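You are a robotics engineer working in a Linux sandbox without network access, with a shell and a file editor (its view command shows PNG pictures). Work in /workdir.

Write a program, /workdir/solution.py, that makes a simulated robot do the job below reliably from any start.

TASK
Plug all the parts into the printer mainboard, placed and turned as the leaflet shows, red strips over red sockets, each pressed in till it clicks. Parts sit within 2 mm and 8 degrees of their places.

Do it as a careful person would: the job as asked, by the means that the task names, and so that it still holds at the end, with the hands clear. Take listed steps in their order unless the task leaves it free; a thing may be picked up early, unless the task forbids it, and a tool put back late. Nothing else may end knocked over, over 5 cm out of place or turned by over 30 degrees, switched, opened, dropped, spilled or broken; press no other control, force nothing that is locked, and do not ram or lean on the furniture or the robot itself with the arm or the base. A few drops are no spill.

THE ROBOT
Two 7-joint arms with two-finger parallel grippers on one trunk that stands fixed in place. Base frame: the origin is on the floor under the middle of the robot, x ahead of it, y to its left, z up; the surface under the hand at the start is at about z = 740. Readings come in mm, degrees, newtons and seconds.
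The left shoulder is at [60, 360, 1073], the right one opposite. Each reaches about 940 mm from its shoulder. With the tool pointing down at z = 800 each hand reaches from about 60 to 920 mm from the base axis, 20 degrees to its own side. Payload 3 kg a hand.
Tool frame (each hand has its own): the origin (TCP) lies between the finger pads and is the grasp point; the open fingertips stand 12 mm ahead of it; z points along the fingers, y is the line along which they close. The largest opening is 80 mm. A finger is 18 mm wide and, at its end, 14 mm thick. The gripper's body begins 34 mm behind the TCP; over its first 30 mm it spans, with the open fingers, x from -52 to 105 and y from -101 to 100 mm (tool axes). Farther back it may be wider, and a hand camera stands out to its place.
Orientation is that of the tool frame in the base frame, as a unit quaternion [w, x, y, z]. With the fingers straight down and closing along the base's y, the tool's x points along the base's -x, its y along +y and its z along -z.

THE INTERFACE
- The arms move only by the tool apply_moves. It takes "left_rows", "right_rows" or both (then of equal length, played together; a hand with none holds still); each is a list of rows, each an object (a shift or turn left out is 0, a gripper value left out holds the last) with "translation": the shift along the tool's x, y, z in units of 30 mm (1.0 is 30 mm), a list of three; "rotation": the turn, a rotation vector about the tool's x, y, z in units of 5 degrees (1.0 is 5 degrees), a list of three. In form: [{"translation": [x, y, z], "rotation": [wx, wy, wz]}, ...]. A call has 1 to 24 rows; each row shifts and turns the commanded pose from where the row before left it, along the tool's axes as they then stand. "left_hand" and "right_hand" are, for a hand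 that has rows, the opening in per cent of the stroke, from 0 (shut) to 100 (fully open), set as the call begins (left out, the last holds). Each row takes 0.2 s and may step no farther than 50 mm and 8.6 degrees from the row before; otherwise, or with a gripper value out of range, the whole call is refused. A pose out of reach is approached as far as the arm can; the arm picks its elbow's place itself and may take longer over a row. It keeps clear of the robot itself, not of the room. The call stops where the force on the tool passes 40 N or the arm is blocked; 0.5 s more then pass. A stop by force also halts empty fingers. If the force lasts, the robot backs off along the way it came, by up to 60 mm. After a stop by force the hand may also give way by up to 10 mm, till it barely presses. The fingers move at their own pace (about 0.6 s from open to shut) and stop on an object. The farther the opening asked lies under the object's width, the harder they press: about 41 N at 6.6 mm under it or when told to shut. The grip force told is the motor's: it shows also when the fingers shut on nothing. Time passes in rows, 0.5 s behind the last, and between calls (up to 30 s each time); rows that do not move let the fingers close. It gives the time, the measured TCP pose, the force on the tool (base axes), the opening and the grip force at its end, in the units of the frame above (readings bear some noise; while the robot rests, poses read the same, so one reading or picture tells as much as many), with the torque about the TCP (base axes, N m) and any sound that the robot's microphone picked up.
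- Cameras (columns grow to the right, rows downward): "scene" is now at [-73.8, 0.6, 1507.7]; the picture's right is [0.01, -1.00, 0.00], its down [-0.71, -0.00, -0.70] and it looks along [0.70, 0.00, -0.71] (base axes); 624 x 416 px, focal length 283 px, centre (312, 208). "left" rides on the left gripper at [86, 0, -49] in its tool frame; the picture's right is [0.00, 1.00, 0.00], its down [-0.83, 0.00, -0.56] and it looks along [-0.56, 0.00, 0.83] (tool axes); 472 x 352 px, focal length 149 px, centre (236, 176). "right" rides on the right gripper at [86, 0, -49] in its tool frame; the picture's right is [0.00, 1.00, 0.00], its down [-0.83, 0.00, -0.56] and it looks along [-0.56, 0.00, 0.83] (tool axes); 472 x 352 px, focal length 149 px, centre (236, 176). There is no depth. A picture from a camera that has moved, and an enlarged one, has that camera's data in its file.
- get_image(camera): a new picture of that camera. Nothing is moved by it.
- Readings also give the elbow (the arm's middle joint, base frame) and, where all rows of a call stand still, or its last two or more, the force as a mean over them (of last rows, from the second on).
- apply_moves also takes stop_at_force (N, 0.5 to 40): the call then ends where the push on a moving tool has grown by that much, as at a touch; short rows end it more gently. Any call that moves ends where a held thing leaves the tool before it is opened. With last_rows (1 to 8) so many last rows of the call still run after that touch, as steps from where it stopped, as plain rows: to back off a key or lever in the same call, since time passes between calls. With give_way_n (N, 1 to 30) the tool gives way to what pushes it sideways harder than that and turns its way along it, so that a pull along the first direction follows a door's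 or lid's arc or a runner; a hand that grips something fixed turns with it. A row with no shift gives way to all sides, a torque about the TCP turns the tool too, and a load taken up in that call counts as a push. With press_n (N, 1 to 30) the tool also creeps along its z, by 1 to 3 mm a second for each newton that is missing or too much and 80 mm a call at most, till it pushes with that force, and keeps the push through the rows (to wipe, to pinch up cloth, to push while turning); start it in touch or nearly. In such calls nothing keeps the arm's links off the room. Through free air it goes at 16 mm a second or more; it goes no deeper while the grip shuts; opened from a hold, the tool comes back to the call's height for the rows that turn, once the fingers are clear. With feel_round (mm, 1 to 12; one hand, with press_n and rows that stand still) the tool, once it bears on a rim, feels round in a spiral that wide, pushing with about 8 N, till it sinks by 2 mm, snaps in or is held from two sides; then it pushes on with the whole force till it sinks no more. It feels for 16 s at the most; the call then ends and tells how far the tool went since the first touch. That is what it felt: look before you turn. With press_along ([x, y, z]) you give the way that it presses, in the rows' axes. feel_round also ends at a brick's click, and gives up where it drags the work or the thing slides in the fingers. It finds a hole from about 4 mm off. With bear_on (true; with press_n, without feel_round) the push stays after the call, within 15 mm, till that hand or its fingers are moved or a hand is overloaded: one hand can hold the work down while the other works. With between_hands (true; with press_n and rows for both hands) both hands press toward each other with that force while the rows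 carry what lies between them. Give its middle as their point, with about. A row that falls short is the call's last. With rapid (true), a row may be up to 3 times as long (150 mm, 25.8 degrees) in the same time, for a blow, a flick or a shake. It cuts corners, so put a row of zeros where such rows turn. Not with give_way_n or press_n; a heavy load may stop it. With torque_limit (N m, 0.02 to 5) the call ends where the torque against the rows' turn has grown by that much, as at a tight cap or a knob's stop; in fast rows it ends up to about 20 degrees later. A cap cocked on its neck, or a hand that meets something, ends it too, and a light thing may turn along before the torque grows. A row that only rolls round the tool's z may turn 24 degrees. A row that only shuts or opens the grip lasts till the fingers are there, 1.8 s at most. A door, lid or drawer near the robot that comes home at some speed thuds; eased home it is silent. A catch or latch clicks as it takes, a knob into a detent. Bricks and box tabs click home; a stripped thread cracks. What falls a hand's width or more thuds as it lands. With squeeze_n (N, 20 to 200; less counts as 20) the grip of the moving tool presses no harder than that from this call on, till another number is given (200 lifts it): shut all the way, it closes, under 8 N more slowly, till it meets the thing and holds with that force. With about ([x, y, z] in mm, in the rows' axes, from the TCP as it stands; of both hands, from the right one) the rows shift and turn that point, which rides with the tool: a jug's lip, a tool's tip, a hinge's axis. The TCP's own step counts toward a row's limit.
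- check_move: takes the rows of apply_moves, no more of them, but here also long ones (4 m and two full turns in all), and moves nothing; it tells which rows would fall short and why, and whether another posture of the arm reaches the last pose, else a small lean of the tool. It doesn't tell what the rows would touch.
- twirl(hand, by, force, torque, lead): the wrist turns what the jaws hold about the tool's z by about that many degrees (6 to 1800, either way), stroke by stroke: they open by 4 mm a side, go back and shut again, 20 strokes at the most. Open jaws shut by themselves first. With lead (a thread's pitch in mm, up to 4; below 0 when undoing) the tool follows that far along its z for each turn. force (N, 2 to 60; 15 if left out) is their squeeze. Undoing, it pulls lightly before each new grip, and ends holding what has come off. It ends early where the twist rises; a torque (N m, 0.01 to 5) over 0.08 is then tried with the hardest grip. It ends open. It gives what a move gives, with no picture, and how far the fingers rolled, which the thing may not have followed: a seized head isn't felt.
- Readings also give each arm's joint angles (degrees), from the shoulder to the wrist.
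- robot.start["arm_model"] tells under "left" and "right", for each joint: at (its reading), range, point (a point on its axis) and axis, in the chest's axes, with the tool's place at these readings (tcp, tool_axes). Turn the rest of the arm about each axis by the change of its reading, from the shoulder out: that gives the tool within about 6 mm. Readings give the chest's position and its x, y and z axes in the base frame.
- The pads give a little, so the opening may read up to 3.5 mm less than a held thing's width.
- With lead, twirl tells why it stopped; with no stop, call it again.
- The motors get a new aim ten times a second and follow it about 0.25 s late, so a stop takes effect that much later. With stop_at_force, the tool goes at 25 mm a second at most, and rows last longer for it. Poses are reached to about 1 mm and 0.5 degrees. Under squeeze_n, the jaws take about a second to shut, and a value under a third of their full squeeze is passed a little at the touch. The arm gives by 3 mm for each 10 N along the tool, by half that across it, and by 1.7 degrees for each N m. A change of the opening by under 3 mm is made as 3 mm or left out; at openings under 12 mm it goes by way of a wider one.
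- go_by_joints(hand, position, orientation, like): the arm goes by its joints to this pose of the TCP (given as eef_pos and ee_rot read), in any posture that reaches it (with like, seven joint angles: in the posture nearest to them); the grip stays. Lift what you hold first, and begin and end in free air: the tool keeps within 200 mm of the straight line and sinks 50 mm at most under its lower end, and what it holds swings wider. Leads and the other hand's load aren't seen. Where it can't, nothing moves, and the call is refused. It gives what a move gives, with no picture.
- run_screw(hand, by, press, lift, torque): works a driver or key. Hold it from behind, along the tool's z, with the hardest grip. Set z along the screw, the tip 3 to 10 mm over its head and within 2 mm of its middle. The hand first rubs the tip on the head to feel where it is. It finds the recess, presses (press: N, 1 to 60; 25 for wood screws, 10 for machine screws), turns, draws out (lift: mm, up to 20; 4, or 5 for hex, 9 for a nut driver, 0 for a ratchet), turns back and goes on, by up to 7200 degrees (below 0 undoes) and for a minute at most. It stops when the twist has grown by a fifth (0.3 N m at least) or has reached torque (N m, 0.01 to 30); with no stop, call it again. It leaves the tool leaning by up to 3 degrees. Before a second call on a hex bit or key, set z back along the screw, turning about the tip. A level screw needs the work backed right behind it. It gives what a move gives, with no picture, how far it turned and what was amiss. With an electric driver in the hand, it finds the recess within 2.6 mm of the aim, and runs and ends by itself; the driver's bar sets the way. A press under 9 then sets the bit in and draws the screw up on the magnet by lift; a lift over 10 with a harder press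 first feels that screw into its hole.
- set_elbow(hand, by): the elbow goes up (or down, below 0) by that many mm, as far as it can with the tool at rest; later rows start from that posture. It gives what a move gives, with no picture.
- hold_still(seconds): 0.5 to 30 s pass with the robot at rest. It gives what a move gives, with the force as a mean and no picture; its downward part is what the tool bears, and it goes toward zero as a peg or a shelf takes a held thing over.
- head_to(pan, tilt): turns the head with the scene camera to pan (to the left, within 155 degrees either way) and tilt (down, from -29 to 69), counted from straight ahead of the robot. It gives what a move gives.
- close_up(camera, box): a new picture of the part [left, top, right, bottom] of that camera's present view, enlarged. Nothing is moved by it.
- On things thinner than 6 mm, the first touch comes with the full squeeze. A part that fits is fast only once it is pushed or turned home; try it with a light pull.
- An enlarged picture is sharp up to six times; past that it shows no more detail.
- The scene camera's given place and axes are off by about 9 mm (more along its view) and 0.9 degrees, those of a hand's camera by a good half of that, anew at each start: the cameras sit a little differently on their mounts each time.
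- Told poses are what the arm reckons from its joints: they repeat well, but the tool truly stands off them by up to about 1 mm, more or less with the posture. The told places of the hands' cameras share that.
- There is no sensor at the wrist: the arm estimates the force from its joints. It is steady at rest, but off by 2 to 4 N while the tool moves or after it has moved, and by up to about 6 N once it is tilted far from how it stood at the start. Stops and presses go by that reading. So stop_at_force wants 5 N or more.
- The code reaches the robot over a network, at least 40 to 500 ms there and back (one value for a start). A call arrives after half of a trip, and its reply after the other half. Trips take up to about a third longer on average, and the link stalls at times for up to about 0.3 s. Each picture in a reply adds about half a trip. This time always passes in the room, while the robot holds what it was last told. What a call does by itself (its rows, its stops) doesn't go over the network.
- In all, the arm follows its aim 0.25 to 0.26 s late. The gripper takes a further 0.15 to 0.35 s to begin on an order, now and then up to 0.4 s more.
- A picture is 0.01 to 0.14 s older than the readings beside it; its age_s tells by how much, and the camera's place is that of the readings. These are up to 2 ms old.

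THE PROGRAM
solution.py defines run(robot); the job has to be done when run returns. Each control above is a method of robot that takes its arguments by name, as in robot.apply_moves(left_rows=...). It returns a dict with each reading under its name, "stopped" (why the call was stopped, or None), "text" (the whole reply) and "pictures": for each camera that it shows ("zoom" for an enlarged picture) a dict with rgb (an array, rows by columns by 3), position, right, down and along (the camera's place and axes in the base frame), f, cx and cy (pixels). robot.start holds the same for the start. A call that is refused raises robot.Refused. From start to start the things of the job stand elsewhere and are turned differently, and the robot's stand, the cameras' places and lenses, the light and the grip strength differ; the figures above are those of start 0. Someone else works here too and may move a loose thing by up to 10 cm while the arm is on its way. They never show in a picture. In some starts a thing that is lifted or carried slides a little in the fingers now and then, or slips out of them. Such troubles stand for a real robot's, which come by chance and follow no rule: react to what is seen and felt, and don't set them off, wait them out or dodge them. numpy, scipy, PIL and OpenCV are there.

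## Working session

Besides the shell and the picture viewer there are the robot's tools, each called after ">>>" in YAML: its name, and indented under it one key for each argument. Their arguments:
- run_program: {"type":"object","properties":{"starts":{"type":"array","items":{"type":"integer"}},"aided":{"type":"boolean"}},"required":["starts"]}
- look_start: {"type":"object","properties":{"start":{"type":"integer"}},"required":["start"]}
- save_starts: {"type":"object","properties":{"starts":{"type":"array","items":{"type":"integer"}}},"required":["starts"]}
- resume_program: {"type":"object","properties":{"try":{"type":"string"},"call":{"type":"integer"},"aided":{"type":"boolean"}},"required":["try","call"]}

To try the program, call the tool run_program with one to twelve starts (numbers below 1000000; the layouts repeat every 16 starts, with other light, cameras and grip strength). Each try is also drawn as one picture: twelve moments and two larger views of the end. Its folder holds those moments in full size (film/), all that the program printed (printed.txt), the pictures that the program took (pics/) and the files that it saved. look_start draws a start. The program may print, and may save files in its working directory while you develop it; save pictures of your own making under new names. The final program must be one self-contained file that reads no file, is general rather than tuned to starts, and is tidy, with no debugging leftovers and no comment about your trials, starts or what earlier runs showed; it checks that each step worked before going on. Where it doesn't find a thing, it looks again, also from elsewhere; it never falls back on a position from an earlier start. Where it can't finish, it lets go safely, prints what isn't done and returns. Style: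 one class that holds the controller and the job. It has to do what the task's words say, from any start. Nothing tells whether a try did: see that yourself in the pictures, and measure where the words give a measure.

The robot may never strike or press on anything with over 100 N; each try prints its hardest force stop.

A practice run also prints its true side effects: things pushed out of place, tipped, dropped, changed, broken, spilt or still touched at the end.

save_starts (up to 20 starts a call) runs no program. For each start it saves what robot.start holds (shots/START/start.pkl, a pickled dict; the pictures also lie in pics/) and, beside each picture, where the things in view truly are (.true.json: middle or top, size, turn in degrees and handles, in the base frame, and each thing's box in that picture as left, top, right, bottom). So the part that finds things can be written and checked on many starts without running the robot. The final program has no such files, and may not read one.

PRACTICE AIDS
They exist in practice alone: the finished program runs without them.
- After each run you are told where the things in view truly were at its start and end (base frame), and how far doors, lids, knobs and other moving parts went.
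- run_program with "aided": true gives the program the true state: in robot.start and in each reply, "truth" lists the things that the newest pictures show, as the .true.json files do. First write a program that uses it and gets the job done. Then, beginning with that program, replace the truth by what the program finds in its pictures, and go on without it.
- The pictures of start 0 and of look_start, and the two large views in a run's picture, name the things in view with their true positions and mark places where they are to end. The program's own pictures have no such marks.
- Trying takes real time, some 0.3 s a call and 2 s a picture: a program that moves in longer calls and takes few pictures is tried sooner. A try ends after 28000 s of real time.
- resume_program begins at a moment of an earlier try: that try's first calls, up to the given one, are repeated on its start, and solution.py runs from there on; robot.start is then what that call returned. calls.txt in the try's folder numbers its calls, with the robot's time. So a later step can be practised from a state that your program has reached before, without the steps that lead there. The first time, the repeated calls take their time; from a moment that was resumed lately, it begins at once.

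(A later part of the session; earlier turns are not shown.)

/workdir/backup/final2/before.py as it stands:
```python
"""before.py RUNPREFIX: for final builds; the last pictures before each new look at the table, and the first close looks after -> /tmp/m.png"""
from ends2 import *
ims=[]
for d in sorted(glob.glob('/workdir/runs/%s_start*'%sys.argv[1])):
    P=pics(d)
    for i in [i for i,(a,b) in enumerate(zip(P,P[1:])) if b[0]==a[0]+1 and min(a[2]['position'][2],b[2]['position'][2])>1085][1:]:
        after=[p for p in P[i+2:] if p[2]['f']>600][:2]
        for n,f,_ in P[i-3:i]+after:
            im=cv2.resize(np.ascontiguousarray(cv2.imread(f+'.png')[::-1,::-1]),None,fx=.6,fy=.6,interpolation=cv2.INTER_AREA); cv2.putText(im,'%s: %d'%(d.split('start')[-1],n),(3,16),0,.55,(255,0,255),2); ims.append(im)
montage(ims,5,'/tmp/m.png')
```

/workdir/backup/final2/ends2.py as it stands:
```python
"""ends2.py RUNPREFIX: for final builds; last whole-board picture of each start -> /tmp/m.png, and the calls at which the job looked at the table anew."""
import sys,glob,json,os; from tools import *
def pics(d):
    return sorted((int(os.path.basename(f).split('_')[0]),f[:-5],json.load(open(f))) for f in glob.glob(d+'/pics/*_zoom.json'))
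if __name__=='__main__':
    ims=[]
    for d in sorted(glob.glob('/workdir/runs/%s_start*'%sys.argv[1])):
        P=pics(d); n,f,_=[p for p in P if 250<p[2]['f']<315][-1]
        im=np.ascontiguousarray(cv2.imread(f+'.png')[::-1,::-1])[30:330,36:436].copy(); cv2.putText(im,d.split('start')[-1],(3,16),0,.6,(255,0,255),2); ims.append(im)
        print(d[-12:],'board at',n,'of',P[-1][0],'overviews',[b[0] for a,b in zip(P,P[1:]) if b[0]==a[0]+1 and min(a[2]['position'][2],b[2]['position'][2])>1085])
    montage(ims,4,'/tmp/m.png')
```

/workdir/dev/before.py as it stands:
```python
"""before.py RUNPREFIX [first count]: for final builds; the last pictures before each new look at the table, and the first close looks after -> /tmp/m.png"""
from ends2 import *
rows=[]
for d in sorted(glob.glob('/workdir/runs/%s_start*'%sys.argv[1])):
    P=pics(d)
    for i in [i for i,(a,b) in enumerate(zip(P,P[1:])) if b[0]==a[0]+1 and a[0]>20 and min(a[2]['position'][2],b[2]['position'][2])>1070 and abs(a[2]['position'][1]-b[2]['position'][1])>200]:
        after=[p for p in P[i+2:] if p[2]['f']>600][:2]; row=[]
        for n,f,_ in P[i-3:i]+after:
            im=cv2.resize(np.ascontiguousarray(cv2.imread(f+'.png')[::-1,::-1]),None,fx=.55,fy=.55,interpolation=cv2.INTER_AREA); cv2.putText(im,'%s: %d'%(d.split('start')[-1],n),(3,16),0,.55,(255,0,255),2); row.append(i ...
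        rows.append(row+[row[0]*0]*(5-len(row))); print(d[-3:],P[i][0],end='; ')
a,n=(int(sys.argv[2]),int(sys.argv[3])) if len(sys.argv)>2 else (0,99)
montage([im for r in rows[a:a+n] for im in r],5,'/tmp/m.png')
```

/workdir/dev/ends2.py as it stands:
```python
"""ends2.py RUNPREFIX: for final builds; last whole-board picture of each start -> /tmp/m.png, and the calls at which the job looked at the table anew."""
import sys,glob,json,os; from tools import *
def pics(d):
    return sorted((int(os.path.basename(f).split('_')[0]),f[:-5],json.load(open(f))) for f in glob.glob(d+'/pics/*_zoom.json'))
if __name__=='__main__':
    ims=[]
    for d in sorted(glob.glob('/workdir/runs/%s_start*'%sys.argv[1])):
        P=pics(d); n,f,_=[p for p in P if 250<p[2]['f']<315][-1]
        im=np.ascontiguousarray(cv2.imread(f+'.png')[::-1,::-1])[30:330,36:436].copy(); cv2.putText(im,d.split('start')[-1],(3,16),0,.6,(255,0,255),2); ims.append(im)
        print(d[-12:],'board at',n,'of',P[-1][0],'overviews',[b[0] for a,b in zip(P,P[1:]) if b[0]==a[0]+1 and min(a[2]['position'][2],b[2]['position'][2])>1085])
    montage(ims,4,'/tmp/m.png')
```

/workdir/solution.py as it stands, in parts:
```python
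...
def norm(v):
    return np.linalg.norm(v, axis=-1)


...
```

>>> run_program:
  starts: [170,171,172,173,174,175,176,177]

```text
start 170: the program ran to its end; ended at 1616 s after 1198 calls; force stops 0; side effects: none; picture: runs/033_start170/film.png
truly, at the start (base frame, mm): printer mainboard middle [698.0, 42.0, 752.0], turned -94.0 degrees; stepper driver middle [583.0, -66.0, 747.0], turned -121.0 degrees; stepper driver middle [763.0, -190.0, 757.0], turned 90.0 degrees; stepper driver middle [727.0, -246.0, 751.0], turned -69.0 degrees; stepper driver middle [824.0, 118.0, 747.0], turned 170.0 degrees; stepper driver middle [687.0, -190.0, 757.0], turned -90.0 degrees; wireless module middle [804.0, -42.0, 747.0], turned -109.0 degrees; heater relay middle [778.0, 261.0, 752.0], turned -100.0 degrees; memory card middle [685.0, 228.0, 760.0], turned -90.0 degrees; terminal block middle [727.0, 463.0, 746.0], turned 4.0 degrees; terminal block middle [716.0, 362.0, 750.0], turned -83.0 degrees; blade fuse middle [530.0, 416.0, 742.0], turned 151.0 degrees; blade fuse middle [618.0, 411.0, 742.0], turned -143.0 degrees; driver tray middle [725.0, -190.0, 746.0], turned -90.0 degrees; fuse tray middle [725.0, 290.0, 748.0], turned -90.0 degrees
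truly, at the end (base frame, mm): printer mainboard middle [697.0, 43.0, 752.0], turned -94.0 degrees; stepper driver middle [725.0, -33.0, 766.0], turned -94.0 degrees; stepper driver middle [727.0, -4.0, 766.0], turned -94.0 degrees; stepper driver middle [734.0, 82.0, 766.0], turned -94.0 degrees; stepper driver middle [732.0, 53.0, 766.0], turned -94.0 degrees; stepper driver middle [729.0, 25.0, 766.0], turned -94.0 degrees; wireless module middle [666.0, -23.0, 761.0], turned -94.0 degrees; heater relay middle [691.0, 45.0, 765.0], turned 86.0 degrees; memory card middle [651.0, 16.0, 768.0], turned -95.0 degrees; terminal block middle [736.0, 115.0, 766.0], turned 86.0 degrees; terminal block middle [700.0, 118.0, 766.0], turned 86.0 degrees; blade fuse middle [662.0, 121.0, 764.0], turned 86.0 degrees; blade fuse middle [657.0, 53.0, 764.0], turned 86.0 degrees; fuse tray middle [725.0, 285.0, 748.0], turned -90.0 degrees; driver tray middle [726.0, -189.0, 746.0], turned -90.0 degrees
All parts are plugged in.

start 171: the program ran to its end; ended at 1432 s after 1079 calls; force stops 0; side effects: none; picture: runs/033_start171/film.png
truly, at the start (base frame, mm): printer mainboard middle [696.0, 77.0, 752.0], turned -87.0 degrees; stepper driver middle [540.0, 19.0, 747.0], turned 172.0 degrees; stepper driver middle [763.0, -140.0, 757.0], turned 90.0 degrees; stepper driver middle [790.0, -60.0, 751.0], turned 1.0 degrees; stepper driver middle [523.0, -178.0, 747.0], turned -143.0 degrees; stepper driver middle [687.0, -140.0, 757.0], turned -90.0 degrees; wireless module middle [804.0, -263.0, 747.0], turned 149.0 degrees; heater relay middle [813.0, 59.0, 748.0], turned 73.0 degrees; memory card middle [685.0, 278.0, 760.0], turned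 -90.0 degrees; terminal block middle [597.0, 296.0, 746.0], turned 42.0 degrees; terminal block middle [564.0, 439.0, 746.0], turned -148.0 degrees; blade fuse middle [730.0, 223.0, 742.0], turned -25.0 degrees; blade fuse middle [727.0, 371.0, 756.0], turned -90.0 degrees; blade fuse middle [821.0, 252.0, 742.0], turned 89.0 degrees; driver tray middle [725.0, -140.0, 746.0], turned -90.0 degrees; fuse tray middle [725.0, 340.0, 748.0], turned -90.0 degrees
truly, at the end (base frame, mm): printer mainboard middle [695.0, 77.0, 752.0], turned -88.0 degrees; stepper driver middle [727.0, 121.0, 766.0], turned -88.0 degrees; stepper driver middle [731.0, 34.0, 766.0], turned -87.0 degrees; stepper driver middle [730.0, 63.0, 766.0], turned -88.0 degrees; stepper driver middle [728.0, 92.0, 766.0], turned -88.0 degrees; stepper driver middle [732.0, 5.0, 766.0], turned -88.0 degrees; wireless module middle [672.0, 8.0, 761.0], turned -87.0 degrees; heater relay middle [689.0, 79.0, 765.0], turned -88.0 degrees; memory card middle [652.0, 45.0, 769.0], turned -87.0 degrees; terminal block middle [690.0, 152.0, 766.0], turned -88.0 degrees; terminal block middle [726.0, 154.0, 766.0], turned -88.0 degrees; blade fuse middle [652.0, 150.0, 764.0], turned 92.0 degrees; fuse tray middle [725.0, 340.0, 748.0], turned -90.0 degrees
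All parts are plugged in.

start 172: the program ran to its end; ended at 1808 s after 1142 calls; force stops 0; side effects: none; picture: runs/033_start172/film.png
truly, at the start (base frame, mm): printer mainboard middle [619.0, 164.0, 752.0], turned -91.0 degrees; stepper driver middle [713.0, -90.0, 757.0], turned 90.0 degrees; stepper driver middle [490.0, 10.0, 747.0], turned -151.0 degrees; stepper driver middle [822.0, -152.0, 747.0], turned 73.0 degrees; stepper driver middle [637.0, -90.0, 757.0], turned -90.0 degrees; wireless module middle [560.0, -64.0, 747.0], turned -148.0 degrees; heater relay middle [522.0, 485.0, 748.0], turned -142.0 degrees; memory card middle [635.0, 328.0, 760.0], turned -90.0 degrees; terminal block middle [538.0, 376.0, 746.0], turned 64.0 degrees; terminal block middle [565.0, 499.0, 746.0], turned -89.0 degrees; fuse tray middle [675.0, 390.0, 748.0], turned -90.0 degrees; driver tray middle [675.0, -90.0, 746.0], turned -90.0 degrees
truly, at the end (base frame, mm): printer mainboard middle [618.0, 165.0, 752.0], turned -91.0 degrees; stepper driver middle [651.0, 91.0, 766.0], turned -91.0 degrees; stepper driver middle [652.0, 149.0, 766.0], turned -91.0 degrees; stepper driver middle [653.0, 207.0, 766.0], turned -91.0 degrees; stepper driver middle [651.0, 120.0, 766.0], turned -91.0 degrees; wireless module middle [591.0, 98.0, 761.0], turned -91.0 degrees; heater relay middle [613.0, 168.0, 765.0], turned -92.0 degrees; memory card middle [574.0, 136.0, 769.0], turned -92.0 degrees; terminal block middle [618.0, 240.0, 766.0], turned -92.0 degrees; terminal block middle [654.0, 240.0, 766.0], turned -92.0 degrees; fuse tray middle [675.0, 390.0, 748.0], turned -90.0 degrees
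All parts are plugged in.

start 173: the program ran to its end; ended at 1340 s after 976 calls; force stops 0; side effects: none; picture: runs/033_start173/film.png
truly, at the start (base frame, mm): printer mainboard middle [600.0, 0.0, 752.0], turned -90.0 degrees; stepper driver middle [694.0, -110.0, 747.0], turned -124.0 degrees; stepper driver middle [663.0, -240.0, 757.0], turned 90.0 degrees; stepper driver middle [466.0, -61.0, 747.0], turned 65.0 degrees; stepper driver middle [731.0, -307.0, 747.0], turned 96.0 degrees; stepper driver middle [587.0, -240.0, 757.0], turned -90.0 degrees; wireless module middle [545.0, -330.0, 749.0], turned 20.0 degrees; heater relay middle [561.0, 132.0, 748.0], turned -25.0 degrees; memory card middle [583.0, 180.0, 760.0], turned -94.0 degrees; terminal block middle [606.0, 125.0, 746.0], turned -86.0 degrees; terminal block middle [722.0, 242.0, 750.0], turned 43.0 degrees; blade fuse middle [428.0, 271.0, 742.0], turned 158.0 degrees; blade fuse middle [631.0, 270.0, 756.0], turned -94.0 degrees; blade fuse middle [566.0, 337.0, 751.0], turned 176.0 degrees; fuse tray middle [627.0, 239.0, 748.0], turned -94.0 degrees; driver tray middle [625.0, -240.0, 746.0], turned -90.0 degrees
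truly, at the end (base frame, mm): printer mainboard middle [599.0, 1.0, 752.0], turned -90.0 degrees; stepper driver middle [633.0, -73.0, 766.0], turned -89.0 degrees; stepper driver middle [633.0, 14.0, 766.0], turned -90.0 degrees; stepper driver middle [633.0, -15.0, 766.0], turned -90.0 degrees; stepper driver middle [633.0, -44.0, 766.0], turned -90.0 degrees; stepper driver middle [633.0, 43.0, 766.0], turned -90.0 degrees; wireless module middle [574.0, -67.0, 762.0], turned -90.0 degrees; heater relay middle [593.0, 3.0, 765.0], turned 90.0 degrees; memory card middle [555.0, -29.0, 768.0], turned -90.0 degrees; terminal block middle [597.0, 76.0, 766.0], turned -90.0 degrees; terminal block middle [633.0, 76.0, 766.0], turned 90.0 degrees; blade fuse middle [559.0, 76.0, 764.0], turned 91.0 degrees; blade fuse middle [559.0, 42.0, 764.0], turned -90.0 degrees; blade fuse middle [559.0, 8.0, 764.0], turned 91.0 degrees; driver tray middle [625.0, -240.0, 746.0], turned -90.0 degrees; fuse tray middle [631.0, 238.0, 748.0], turned -95.0 degrees
All parts are plugged in.

start 174: the program ran to its end; ended at 1266 s after 953 calls; force stops 0; side effects: none; picture: runs/033_start174/film.png
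truly, at the start (base frame, mm): printer mainboard middle [600.0, 50.0, 752.0], turned -90.0 degrees; stepper driver middle [729.0, 100.0, 747.0], turned -152.0 degrees; stepper driver middle [663.0, -190.0, 757.0], turned 90.0 degrees; stepper driver middle [583.0, -342.0, 747.0], turned 29.0 degrees; stepper driver middle [789.0, -188.0, 747.0], turned 98.0 degrees; stepper driver middle [587.0, -190.0, 757.0], turned -90.0 degrees; wireless module middle [475.0, -51.0, 747.0], turned 102.0 degrees; heater relay middle [462.0, 188.0, 748.0], turned -106.0 degrees; memory card middle [585.0, 228.0, 760.0], turned -90.0 degrees; terminal block middle [623.0, 245.0, 750.0], turned -54.0 degrees; terminal block middle [612.0, 174.0, 746.0], turned 86.0 degrees; blade fuse middle [643.0, 488.0, 742.0], turned 34.0 degrees; blade fuse middle [627.0, 321.0, 756.0], turned -90.0 degrees; blade fuse middle [810.0, 335.0, 742.0], turned 24.0 degrees; driver tray middle [625.0, -190.0, 746.0], turned -90.0 degrees; fuse tray middle [625.0, 290.0, 748.0], turned -90.0 degrees
truly, at the end (base frame, mm): printer mainboard middle [600.0, 50.0, 752.0], turned -90.0 degrees; stepper driver middle [634.0, -24.0, 766.0], turned -90.0 degrees; stepper driver middle [634.0, 63.0, 766.0], turned -90.0 degrees; stepper driver middle [634.0, 34.0, 766.0], turned -90.0 degrees; stepper driver middle [634.0, 5.0, 766.0], turned -90.0 degrees; stepper driver middle [634.0, 92.0, 766.0], turned -90.0 degrees; wireless module middle [574.0, -18.0, 762.0], turned -90.0 degrees; heater relay middle [594.0, 52.0, 765.0], turned -90.0 degrees; memory card middle [557.0, 20.0, 768.0], turned -90.0 degrees; terminal block middle [634.0, 125.0, 766.0], turned -90.0 degrees; terminal block middle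 [598.0, 125.0, 766.0], turned 90.0 degrees; blade fuse middle [560.0, 125.0, 764.0], turned 90.0 degrees; blade fuse middle [560.0, 91.0, 764.0], turned -90.0 degrees; fuse tray middle [625.0, 290.0, 748.0], turned -90.0 degrees; driver tray middle [626.0, -190.0, 746.0], turned -90.0 degrees
All parts are plugged in.

start 175: the program ran to its end; ended at 1269 s after 986 calls; force stops 0; side effects: none; picture: runs/033_start175/film.png
truly, at the start (base frame, mm): printer mainboard middle [571.0, 33.0, 752.0], turned -90.0 degrees; stepper driver middle [763.0, -201.0, 747.0], turned -120.0 degrees; stepper driver middle [663.0, -190.0, 757.0], turned 90.0 degrees; stepper driver middle [706.0, -339.0, 747.0], turned 27.0 degrees; stepper driver middle [362.0, -28.0, 747.0], turned -113.0 degrees; stepper driver middle [587.0, -190.0, 757.0], turned -90.0 degrees; wireless module middle [508.0, -296.0, 747.0], turned 8.0 degrees; heater relay middle [539.0, 264.0, 752.0], turned -81.0 degrees; memory card middle [557.0, 200.0, 760.0], turned -94.0 degrees; terminal block middle [831.0, 339.0, 746.0], turned 87.0 degrees; terminal block middle [687.0, 440.0, 746.0], turned -106.0 degrees; blade fuse middle [683.0, 131.0, 742.0], turned 58.0 degrees; blade fuse middle [605.0, 289.0, 756.0], turned -94.0 degrees; blade fuse middle [543.0, 169.0, 751.0], turned -171.0 degrees; fuse tray middle [601.0, 259.0, 748.0], turned -94.0 degrees; driver tray middle [625.0, -190.0, 746.0], turned -90.0 degrees
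truly, at the end (base frame, mm): printer mainboard middle [570.0, 32.0, 752.0], turned -90.0 degrees; stepper driver middle [604.0, -41.0, 766.0], turned -90.0 degrees; stepper driver middle [604.0, 46.0, 766.0], turned -89.0 degrees; stepper driver middle [604.0, 17.0, 766.0], turned -89.0 degrees; stepper driver middle [604.0, -12.0, 766.0], turned -89.0 degrees; wireless module middle [545.0, -36.0, 761.0], turned -89.0 degrees; heater relay middle [564.0, 34.0, 766.0], turned 90.0 degrees; memory card middle [526.0, 2.0, 768.0], turned -90.0 degrees; terminal block middle [567.0, 107.0, 766.0], turned -90.0 degrees; terminal block middle [603.0, 108.0, 766.0], turned -90.0 degrees; blade fuse middle [529.0, 107.0, 764.0], turned -89.0 degrees; blade fuse middle [529.0, 73.0, 764.0], turned -90.0 degrees; blade fuse middle [530.0, 39.0, 764.0], turned -88.0 degrees; fuse tray middle [601.0, 259.0, 748.0], turned -94.0 degrees; driver tray middle [625.0, -190.0, 746.0], turned -90.0 degrees
All parts are plugged in.

start 176: the program ran to its end; ended at 1903 s after 1242 calls; force stops 0; side effects: none; picture: runs/033_start176/film.png
truly, at the start (base frame, mm): printer mainboard middle [682.0, 38.0, 752.0], turned -89.0 degrees; stepper driver middle [775.0, -149.0, 747.0], turned 168.0 degrees; stepper driver middle [713.0, -190.0, 757.0], turned 90.0 degrees; stepper driver middle [795.0, -100.0, 747.0], turned 29.0 degrees; stepper driver middle [546.0, -113.0, 747.0], turned 28.0 degrees; stepper driver middle [637.0, -190.0, 757.0], turned -90.0 degrees; wireless module middle [677.0, -254.0, 751.0], turned 99.0 degrees; heater relay middle [723.0, 154.0, 748.0], turned -102.0 degrees; memory card middle [620.0, 212.0, 760.0],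 turned -92.0 degrees; terminal block middle [606.0, 323.0, 750.0], turned 151.0 degrees; terminal block middle [571.0, 200.0, 750.0], turned -107.0 degrees; blade fuse middle [578.0, -32.0, 742.0], turned -20.0 degrees; blade fuse middle [666.0, 303.0, 756.0], turned -93.0 degrees; blade fuse middle [650.0, 212.0, 746.0], turned 152.0 degrees; fuse tray middle [662.0, 272.0, 748.0], turned -92.0 degrees; driver tray middle [675.0, -190.0, 746.0], turned -90.0 degrees
truly, at the end (base frame, mm): printer mainboard middle [681.0, 39.0, 752.0], turned -89.0 degrees; stepper driver middle [716.0, -5.0, 766.0], turned -89.0 degrees; stepper driver middle [715.0, 24.0, 766.0], turned -89.0 degrees; stepper driver middle [714.0, 82.0, 766.0], turned -89.0 degrees; stepper driver middle [717.0, -34.0, 766.0], turned -89.0 degrees; wireless module middle [657.0, -30.0, 761.0], turned -88.0 degrees; heater relay middle [675.0, 41.0, 765.0], turned -89.0 degrees; memory card middle [637.0, 8.0, 768.0], turned -88.0 degrees; terminal block middle [677.0, 114.0, 766.0], turned -89.0 degrees; terminal block middle [713.0, 115.0, 766.0], turned -89.0 degrees; blade fuse middle [639.0, 113.0, 764.0], turned 92.0 degrees; blade fuse middle [640.0, 79.0, 764.0], turned -89.0 degrees; blade fuse middle [641.0, 45.0, 764.0], turned -88.0 degrees; fuse tray middle [662.0, 272.0, 748.0], turned -92.0 degrees; driver tray middle [677.0, -189.0, 746.0], turned -89.0 degrees
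All parts are plugged in.

start 177: the program ran to its end; ended at 1523 s after 1139 calls; force stops 0; side effects: none; picture: runs/033_start177/film.png
truly, at the start (base frame, mm): printer mainboard middle [600.0, 50.0, 752.0], turned -90.0 degrees; stepper driver middle [721.0, 103.0, 747.0], turned 90.0 degrees; stepper driver middle [663.0, -190.0, 757.0], turned 90.0 degrees; stepper driver middle [486.0, -58.0, 747.0], turned 129.0 degrees; stepper driver middle [712.0, -38.0, 747.0], turned 125.0 degrees; stepper driver middle [587.0, -190.0, 757.0], turned -90.0 degrees; wireless module middle [652.0, -365.0, 747.0], turned 40.0 degrees; heater relay middle [759.0, 357.0, 748.0], turned -156.0 degrees; memory card middle [585.0, 228.0, 760.0], turned -90.0 degrees; terminal block middle [735.0, 172.0, 746.0], turned -101.0 degrees; terminal block middle [721.0, 439.0, 746.0], turned -87.0 degrees; blade fuse middle [487.0, 158.0, 742.0], turned 174.0 degrees; blade fuse middle [627.0, 321.0, 756.0], turned -90.0 degrees; blade fuse middle [466.0, 477.0, 742.0], turned 3.0 degrees; fuse tray middle [625.0, 290.0, 748.0], turned -90.0 degrees; driver tray middle [625.0, -190.0, 746.0], turned -90.0 degrees
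truly, at the end (base frame, mm): printer mainboard middle [600.0, 52.0, 752.0], turned -90.0 degrees; stepper driver middle [634.0, -23.0, 766.0], turned -90.0 degrees; stepper driver middle [634.0, 64.0, 766.0], turned -90.0 degrees; stepper driver middle [634.0, 6.0, 766.0], turned -90.0 degrees; stepper driver middle [634.0, 35.0, 766.0], turned -90.0 degrees; stepper driver middle [634.0, 93.0, 766.0], turned -90.0 degrees; wireless module middle [574.0, -16.0, 761.0], turned -90.0 degrees; heater relay middle [594.0, 54.0, 766.0], turned -90.0 degrees; memory card middle [556.0, 22.0, 768.0], turned -91.0 degrees; terminal block middle [598.0, 127.0, 766.0], turned -90.0 degrees; terminal block middle [634.0, 126.0, 766.0], turned -90.0 degrees; blade fuse middle [560.0, 126.0, 764.0], turned 89.0 degrees; blade fuse middle [560.0, 92.0, 764.0], turned -90.0 degrees; blade fuse middle [560.0, 59.0, 764.0], turned -90.0 degrees; fuse tray middle [625.0, 290.0, 748.0], turned -90.0 degrees; driver tray middle [625.0, -190.0, 746.0], turned -90.0 degrees
All parts are plugged in.
```

```bash
cd /workdir; md5sum solution.py; cd dev; python3 ends2.py 033 | cut -c1-120; cp /tmp/m.png /tmp/a.png; python3 before.py 033 0 7; cp /tmp/m.png /tmp/b.png
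```

```text
1ead44b294152add30e03ef5ff068cc4  solution.py
033_start170 board at 1231 of 1260 overviews [6, 470, 513, 620]
033_start171 board at 1111 of 1140 overviews [6]
033_start172 board at 1179 of 1208 overviews [7]
033_start173 board at 1005 of 1035 overviews [6, 307]
033_start174 board at 981 of 1011 overviews [6]
033_start175 board at 1015 of 1044 overviews [6]
033_start176 board at 1280 of 1309 overviews [706, 806, 881]
033_start177 board at 1172 of 1201 overviews [6]
170 469; 170 512; 170 619; 173 306; 176 705; 176 805; 176 880; 
```

View /tmp/a.png

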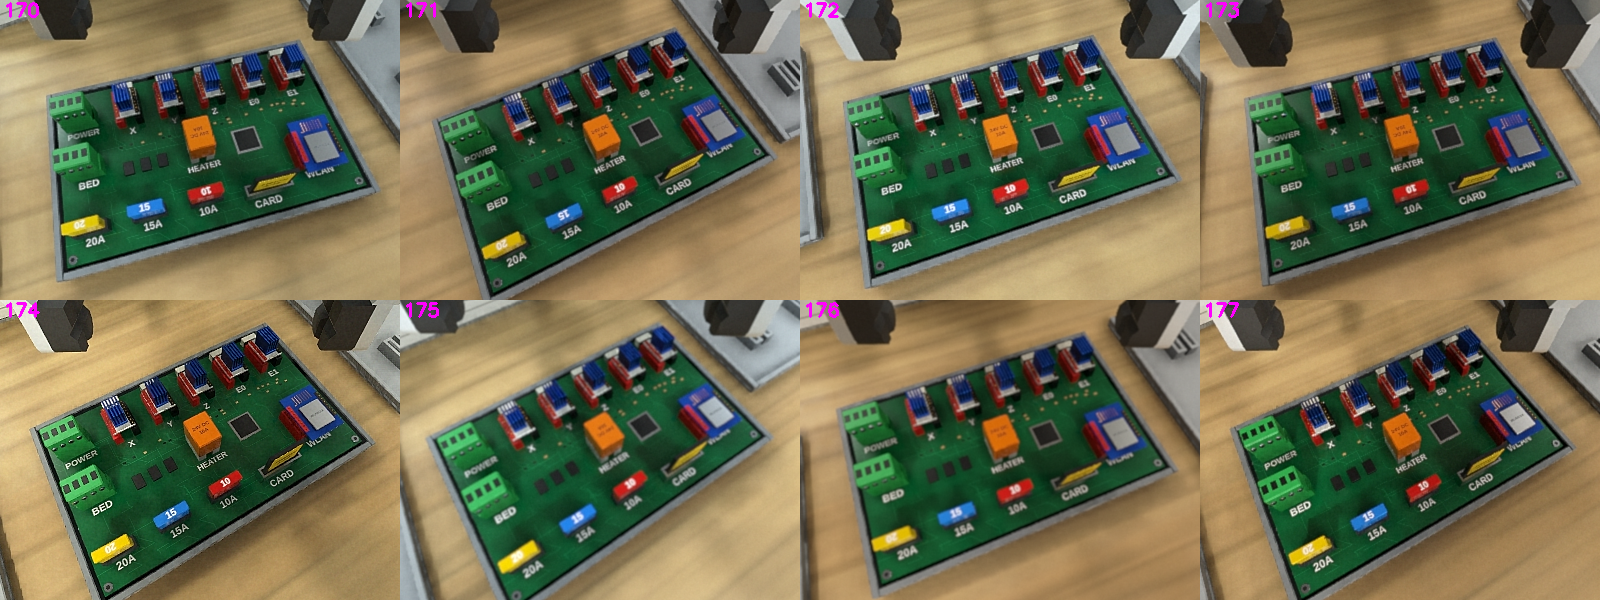

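View /tmp/b.png

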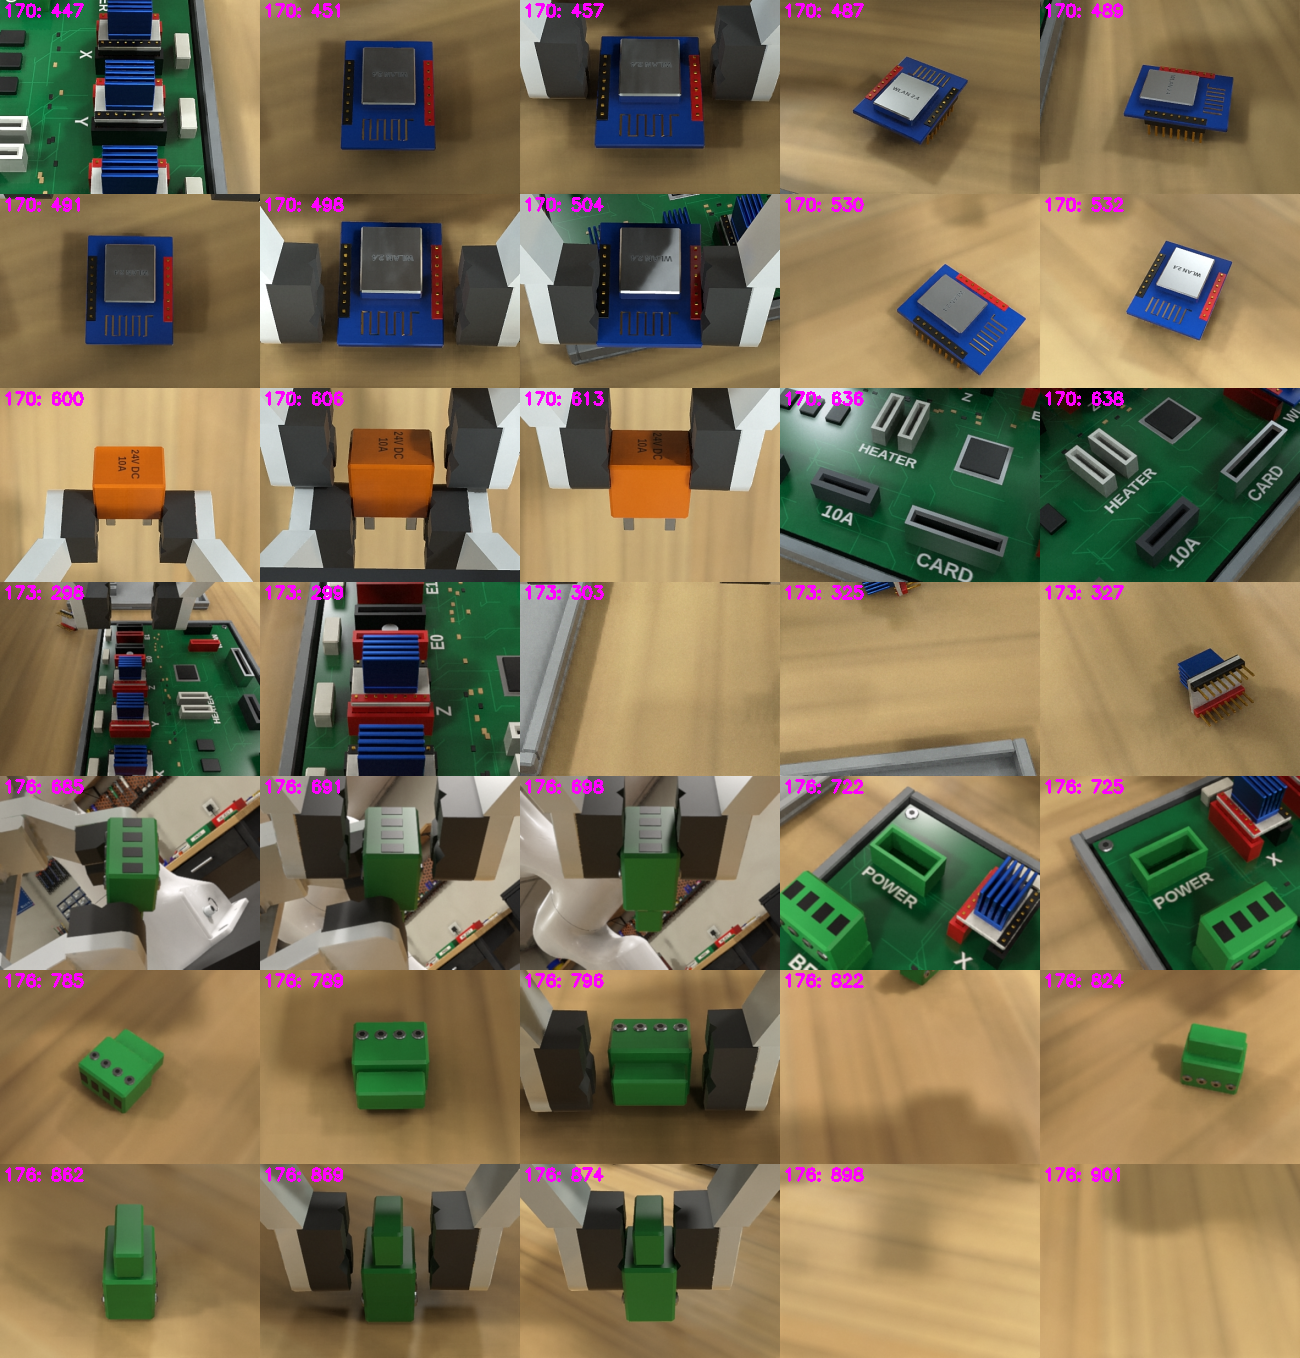

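>>> run_program:
  starts: [4178,52179,300180,777781]

```text
start 4178: the program ran to its end; ended at 1511 s after 1059 calls; force stops 0; side effects: none; picture: runs/034_start4178/film.png
truly, at the start (base frame, mm): printer mainboard middle [578.0, 3.0, 752.0], turned -97.0 degrees; stepper driver middle [813.0, -305.0, 747.0], turned -142.0 degrees; stepper driver middle [663.0, -240.0, 757.0], turned 90.0 degrees; stepper driver middle [386.0, -245.0, 747.0], turned 175.0 degrees; stepper driver middle [461.0, -220.0, 747.0], turned 71.0 degrees; stepper driver middle [587.0, -240.0, 757.0], turned -90.0 degrees; wireless module middle [728.0, -119.0, 747.0], turned 15.0 degrees; heater relay middle [574.0, 229.0, 753.0], turned 16.0 degrees; memory card middle [608.0, 179.0, 760.0], turned -83.0 degrees; terminal block middle [880.0, 227.0, 746.0], turned -57.0 degrees; terminal block middle [707.0, 224.0, 752.0], turned -124.0 degrees; blade fuse middle [723.0, 109.0, 742.0], turned 39.0 degrees; blade fuse middle [638.0, 277.0, 756.0], turned -83.0 degrees; blade fuse middle [824.0, 248.0, 742.0], turned -18.0 degrees; driver tray middle [625.0, -240.0, 746.0], turned -90.0 degrees; fuse tray middle [640.0, 246.0, 748.0], turned -83.0 degrees
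truly, at the end (base frame, mm): printer mainboard middle [577.0, 5.0, 752.0], turned -96.0 degrees; stepper driver middle [603.0, -72.0, 766.0], turned -96.0 degrees; stepper driver middle [612.0, 14.0, 766.0], turned -96.0 degrees; stepper driver middle [609.0, -15.0, 766.0], turned -96.0 degrees; stepper driver middle [606.0, -43.0, 766.0], turned -96.0 degrees; stepper driver middle [615.0, 43.0, 766.0], turned -96.0 degrees; wireless module middle [544.0, -60.0, 761.0], turned -96.0 degrees; heater relay middle [572.0, 8.0, 765.0], turned 84.0 degrees; memory card middle [530.0, -20.0, 769.0], turned -96.0 degrees; terminal block middle [583.0, 80.0, 766.0], turned 84.0 degrees; terminal block middle [619.0, 76.0, 766.0], turned -96.0 degrees; blade fuse middle [545.0, 84.0, 764.0], turned -96.0 degrees; blade fuse middle [542.0, 50.0, 764.0], turned -97.0 degrees; fuse tray middle [640.0, 246.0, 748.0], turned -83.0 degrees; driver tray middle [625.0, -240.0, 746.0], turned -90.0 degrees
All parts are plugged in.

start 52179: the program ran to its end; ended at 1518 s after 1134 calls; force stops 0; side effects: none; picture: runs/034_start52179/film.png
truly, at the start (base frame, mm): printer mainboard middle [614.0, 61.0, 752.0], turned -88.0 degrees; stepper driver middle [718.0, -49.0, 747.0], turned 25.0 degrees; stepper driver middle [663.0, -190.0, 757.0], turned 90.0 degrees; stepper driver middle [805.0, -173.0, 747.0], turned 116.0 degrees; stepper driver middle [480.0, -145.0, 747.0], turned -45.0 degrees; stepper driver middle [587.0, -190.0, 757.0], turned -90.0 degrees; wireless module middle [751.0, -285.0, 747.0], turned -5.0 degrees; heater relay middle [724.0, 397.0, 748.0], turned 173.0 degrees; memory card middle [576.0, 219.0, 760.0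], turned -92.0 degrees; terminal block middle [471.0, 242.0, 746.0], turned 115.0 degrees; terminal block middle [429.0, 298.0, 746.0], turned -154.0 degrees; blade fuse middle [456.0, -73.0, 742.0], turned 122.0 degrees; blade fuse middle [621.0, 311.0, 756.0], turned -92.0 degrees; driver tray middle [625.0, -190.0, 746.0], turned -90.0 degrees; fuse tray middle [618.0, 280.0, 748.0], turned -92.0 degrees; leaflet middle [861.0, 71.0, 873.0], turned -94.0 degrees
truly, at the end (base frame, mm): printer mainboard middle [613.0, 62.0, 752.0], turned -88.0 degrees; stepper driver middle [648.0, 19.0, 766.0], turned -88.0 degrees; stepper driver middle [646.0, 77.0, 766.0], turned -88.0 degrees; stepper driver middle [650.0, -10.0, 766.0], turned -88.0 degrees; stepper driver middle [647.0, 48.0, 766.0], turned -88.0 degrees; stepper driver middle [645.0, 106.0, 766.0], turned -88.0 degrees; wireless module middle [590.0, -7.0, 761.0], turned -87.0 degrees; heater relay middle [607.0, 64.0, 765.0], turned 93.0 degrees; memory card middle [570.0, 31.0, 769.0], turned -89.0 degrees; terminal block middle [644.0, 139.0, 766.0], turned 92.0 degrees; terminal block middle [608.0, 137.0, 766.0], turned -88.0 degrees; blade fuse middle [570.0, 136.0, 764.0], turned 91.0 degrees; blade fuse middle [571.0, 102.0, 764.0], turned -90.0 degrees; fuse tray middle [618.0, 280.0, 748.0], turned -92.0 degrees; driver tray middle [625.0, -188.0, 746.0], turned -90.0 degrees
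All parts are plugged in.

start 300180: the program ran to its end; ended at 1642 s after 1068 calls; force stops 0; side effects: none; picture: runs/034_start300180/film.png
truly, at the start (base frame, mm): printer mainboard middle [629.0, 40.0, 752.0], turned -100.0 degrees; stepper driver middle [665.0, -106.0, 752.0], turned -113.0 degrees; stepper driver middle [713.0, -190.0, 757.0], turned 90.0 degrees; stepper driver middle [844.0, -265.0, 747.0], turned -128.0 degrees; stepper driver middle [677.0, -336.0, 747.0], turned -105.0 degrees; stepper driver middle [637.0, -190.0, 757.0], turned -90.0 degrees; wireless module middle [579.0, -280.0, 747.0], turned -175.0 degrees; heater relay middle [778.0, 43.0, 748.0], turned -58.0 degrees; memory card middle [635.0, 228.0, 760.0], turned -90.0 degrees; terminal block middle [504.0, 270.0, 746.0], turned -66.0 degrees; terminal block middle [860.0, 312.0, 746.0], turned 77.0 degrees; blade fuse middle [755.0, 131.0, 742.0], turned 33.0 degrees; blade fuse middle [677.0, 321.0, 756.0], turned -90.0 degrees; blade fuse middle [489.0, 175.0, 742.0], turned 148.0 degrees; driver tray middle [675.0, -190.0, 746.0], turned -90.0 degrees; fuse tray middle [675.0, 290.0, 748.0], turned -90.0 degrees
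truly, at the end (base frame, mm): printer mainboard middle [629.0, 40.0, 752.0], turned -100.0 degrees; stepper driver middle [655.0, -10.0, 766.0], turned -100.0 degrees; stepper driver middle [665.0, 47.0, 766.0], turned -100.0 degrees; stepper driver middle [650.0, -38.0, 766.0], turned -100.0 degrees; stepper driver middle [660.0, 19.0, 766.0], turned -100.0 degrees; stepper driver middle [670.0, 76.0, 766.0], turned -100.0 degrees; wireless module middle [592.0, -22.0, 761.0], turned -100.0 degrees; heater relay middle [624.0, 43.0, 765.0], turned -100.0 degrees; memory card middle [581.0, 19.0, 768.0], turned -100.0 degrees; terminal block middle [641.0, 115.0, 766.0], turned -100.0 degrees; terminal block middle [676.0, 108.0, 766.0], turned -100.0 degrees; blade fuse middle [603.0, 121.0, 764.0], turned -99.0 degrees; blade fuse middle [597.0, 88.0, 764.0], turned -100.0 degrees; blade fuse middle [591.0, 55.0, 764.0], turned 81.0 degrees; fuse tray middle [675.0, 290.0, 748.0], turned -90.0 degrees; driver tray middle [675.0, -190.0, 746.0], turned -90.0 degrees
All parts are plugged in.

start 777781: the program ran to its end; ended at 1446 s after 1086 calls; force stops 0; side effects: none; picture: runs/034_start777781/film.png
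truly, at the start (base frame, mm): printer mainboard middle [716.0, 17.0, 752.0], turned -99.0 degrees; stepper driver middle [834.0, 3.0, 747.0], turned 111.0 degrees; stepper driver middle [813.0, -240.0, 757.0], turned 90.0 degrees; stepper driver middle [787.0, -374.0, 747.0], turned -65.0 degrees; stepper driver middle [725.0, -122.0, 747.0], turned 70.0 degrees; stepper driver middle [737.0, -240.0, 757.0], turned -90.0 degrees; wireless module middle [803.0, -280.0, 751.0], turned -4.0 degrees; heater relay middle [863.0, 229.0, 752.0], turned -2.0 degrees; memory card middle [735.0, 178.0, 760.0], turned -90.0 degrees; terminal block middle [643.0, 156.0, 746.0], turned 89.0 degrees; terminal block middle [907.0, 368.0, 746.0], turned -95.0 degrees; blade fuse middle [772.0, 182.0, 746.0], turned -94.0 degrees; driver tray middle [775.0, -240.0, 746.0], turned -90.0 degrees; fuse tray middle [775.0, 240.0, 748.0], turned -90.0 degrees
truly, at the end (base frame, mm): printer mainboard middle [715.0, 18.0, 752.0], turned -99.0 degrees; stepper driver middle [737.0, -61.0, 766.0], turned -99.0 degrees; stepper driver middle [746.0, -3.0, 766.0], turned -99.0 degrees; stepper driver middle [755.0, 54.0, 766.0], turned -99.0 degrees; stepper driver middle [751.0, 25.0, 766.0], turned -99.0 degrees; stepper driver middle [742.0, -32.0, 766.0], turned -99.0 degrees; wireless module middle [679.0, -45.0, 761.0], turned -99.0 degrees; memory card middle [667.0, -5.0, 768.0], turned -99.0 degrees; terminal block middle [760.0, 87.0, 766.0], turned 81.0 degrees; terminal block middle [725.0, 92.0, 766.0], turned -99.0 degrees; driver tray middle [775.0, -240.0, 746.0], turned -90.0 degrees; fuse tray middle [775.0, 237.0, 748.0], turned -90.0 degrees
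All parts are plugged in.
```

```bash
cd /workdir; md5sum solution.py runs/03[134]_start*/solution.py | cut -c1-8 | sort | uniq -c; cd dev; python3 ends2.py 034 | cut -c1-120; cp /tmp/m.png /tmp/a.png; python3 before.py 034; echo; cp /tmp/m.png /tmp/b.png
python3 - <<'EOF'
import numpy as np
# true end poses as the tries reported them: board x y yaw | kind x y z yaw ...
T={170:"697 43 -94|d 725 -33 766 -94|d 727 -4 766 -94|d 734 82 766 -94|d 732 53 766 -94|d 729 25 766 -94|w 666 -23 761 -94|r 691 45 765 86|c 651 16 768 -95|t 736 115 766 86|t 700 118 766 86|f 662 121 764 86|f 657 53 764 86",
171:"695 77 -88|d 727 121 766 -88|d 731 34 766 -87|d 730 63 766 -88|d 728 92 766 -88|d 732 5 766 -88|w 672 8 761 -87|r 689 79 765 -88|c 652 45 769 -87|t 690 152 766 -88|t 726 154 766 -88|f 652 150 764 92",
172:"618 165 -91|d 651 91 766 -91|d 652 149 766 -91|d 653 207 766 -91|d 651 120 766 -91|w 591 98 761 -91|r 613 168 765 -92|c 574 136 769 -92|t 618 240 766 -92|t 654 240 766 -92",
173:"599 1 -90|d 633 -73 766 -89|d 633 14 766 -90|d 633 -15 766 -90|d 633 -44 766 -90|d 633 43 766 -90|w 574 -67 762 -90|r 593 3 765 90|c 555 -29 768 -90|t 597 76 766 -90|t 633 76 766 90|f 559 76 764 91|f 559 42 764 -90|f 559 8 764 91",
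174:"600 50 -90|d 634 -24 766 -90|d 634 63 766 -90|d 634 34 766 -90|d 634 5 766 -90|d 634 92 766 -90|w 574 -18 762 -90|r 594 52 765 -90|c 557 20 768 -90|t 634 125 766 -90|t 598 125 766 90|f 560 125 764 90|f 560 91 764 -90",
175:"570 32 -90|d 604 -41 766 -90|d 604 46 766 -89|d 604 17 766 -89|d 604 -12 766 -89|w 545 -36 761 -89|r 564 34 766 90|c 526 2 768 -90|t 567 107 766 -90|t 603 108 766 -90|f 529 107 764 -89|f 529 73 764 -90|f 530 39 764 -88",
176:"681 39 -89|d 716 -5 766 -89|d 715 24 766 -89|d 714 82 766 -89|d 717 -34 766 -89|w 657 -30 761 -88|r 675 41 765 -89|c 637 8 768 -88|t 677 114 766 -89|t 713 115 766 -89|f 639 113 764 92|f 640 79 764 -89|f 641 45 764 -88",
177:"600 52 -90|d 634 -23 766 -90|d 634 64 766 -90|d 634 6 766 -90|d 634 35 766 -90|d 634 93 766 -90|w 574 -16 761 -90|r 594 54 766 -90|c 556 22 768 -91|t 598 127 766 -90|t 634 126 766 -90|f 560 126 764 89|f 560 92 764 -90|f 560 59 764 -90",
4178:"577 5 -96|d 603 -72 766 -96|d 612 14 766 -96|d 609 -15 766 -96|d 606 -43 766 -96|d 615 43 766 -96|w 544 -60 761 -96|r 572 8 765 84|c 530 -20 769 -96|t 583 80 766 84|t 619 76 766 -96|f 545 84 764 -96|f 542 50 764 -97",
52179:"613 62 -88|d 648 19 766 -88|d 646 77 766 -88|d 650 -10 766 -88|d 647 48 766 -88|d 645 106 766 -88|w 590 -7 761 -87|r 607 64 765 93|c 570 31 769 -89|t 644 139 766 92|t 608 137 766 -88|f 570 136 764 91|f 571 102 764 -90",
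300180:"629 40 -100|d 655 -10 766 -100|d 665 47 766 -100|d 650 -38 766 -100|d 660 19 766 -100|d 670 76 766 -100|w 592 -22 761 -100|r 624 43 765 -100|c 581 19 768 -100|t 641 115 766 -100|t 676 108 766 -100|f 603 121 764 -99|f 597 88 764 -100|f 591 55 764 81",
777781:"715 18 -99|d 737 -61 766 -99|d 746 -3 766 -99|d 755 54 766 -99|d 751 25 766 -99|d 742 -32 766 -99|w 679 -45 761 -99|c 667 -5 768 -99|t 760 87 766 81|t 725 92 766 -99"}
S={'d':[(-42+29*k,34,765.5) for k in range(5)],'w':[(68,-26,760.8)],'r':[(-2,-6,764.9)],'t':[(-75,34,766),(-75,-2,766)],'f':[(x,-40,763.9) for x in(-75,-41,-7)],'c':[(30,-44,768)]}
for s,t in T.items():
    b,*P=t.split('|'); x,y,a=map(float,b.split()); c,n=np.cos(np.radians(a)),np.sin(np.radians(a)); E=[];A=[]
    for p in P:
        k,*v=p.split(); u,w,z,yaw=map(float,v); q=np.array([c*(u-x)+n*(w-y),-n*(u-x)+c*(w-y),z])
        E.append(np.linalg.norm(np.array(S[k])-q,axis=1).min()); m=180 if k in 'rtf' else 360; A.append(abs((yaw-a+m/2)%m-m/2))
    print(s,len(P),'parts listed; worst %.1f mm, %.0f deg'%(max(E),max(A)))
EOF
```

```text
     21 1ead44b2
_start300180 board at 1101 of 1132 overviews [7, 578]
34_start4178 board at 1092 of 1121 overviews [6]
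4_start52179 board at 1167 of 1197 overviews [6, 375, 447, 737]
_start777781 board at 1125 of 1148 overviews [6, 619]
180 577; 179 374; 179 446; 179 736; 781 618; 
170 12 parts listed; worst 1.0 mm, 1 deg
171 11 parts listed; worst 1.1 mm, 1 deg
172 9 parts listed; worst 1.3 mm, 1 deg
173 13 parts listed; worst 1.6 mm, 1 deg
174 12 parts listed; worst 1.2 mm, 0 deg
175 12 parts listed; worst 1.4 mm, 2 deg
176 12 parts listed; worst 1.0 mm, 1 deg
177 13 parts listed; worst 1.1 mm, 1 deg
4178 12 parts listed; worst 1.0 mm, 1 deg
52179 12 parts listed; worst 1.1 mm, 2 deg
300180 13 parts listed; worst 1.2 mm, 1 deg
777781 9 parts listed; worst 0.8 mm, 0 deg
```

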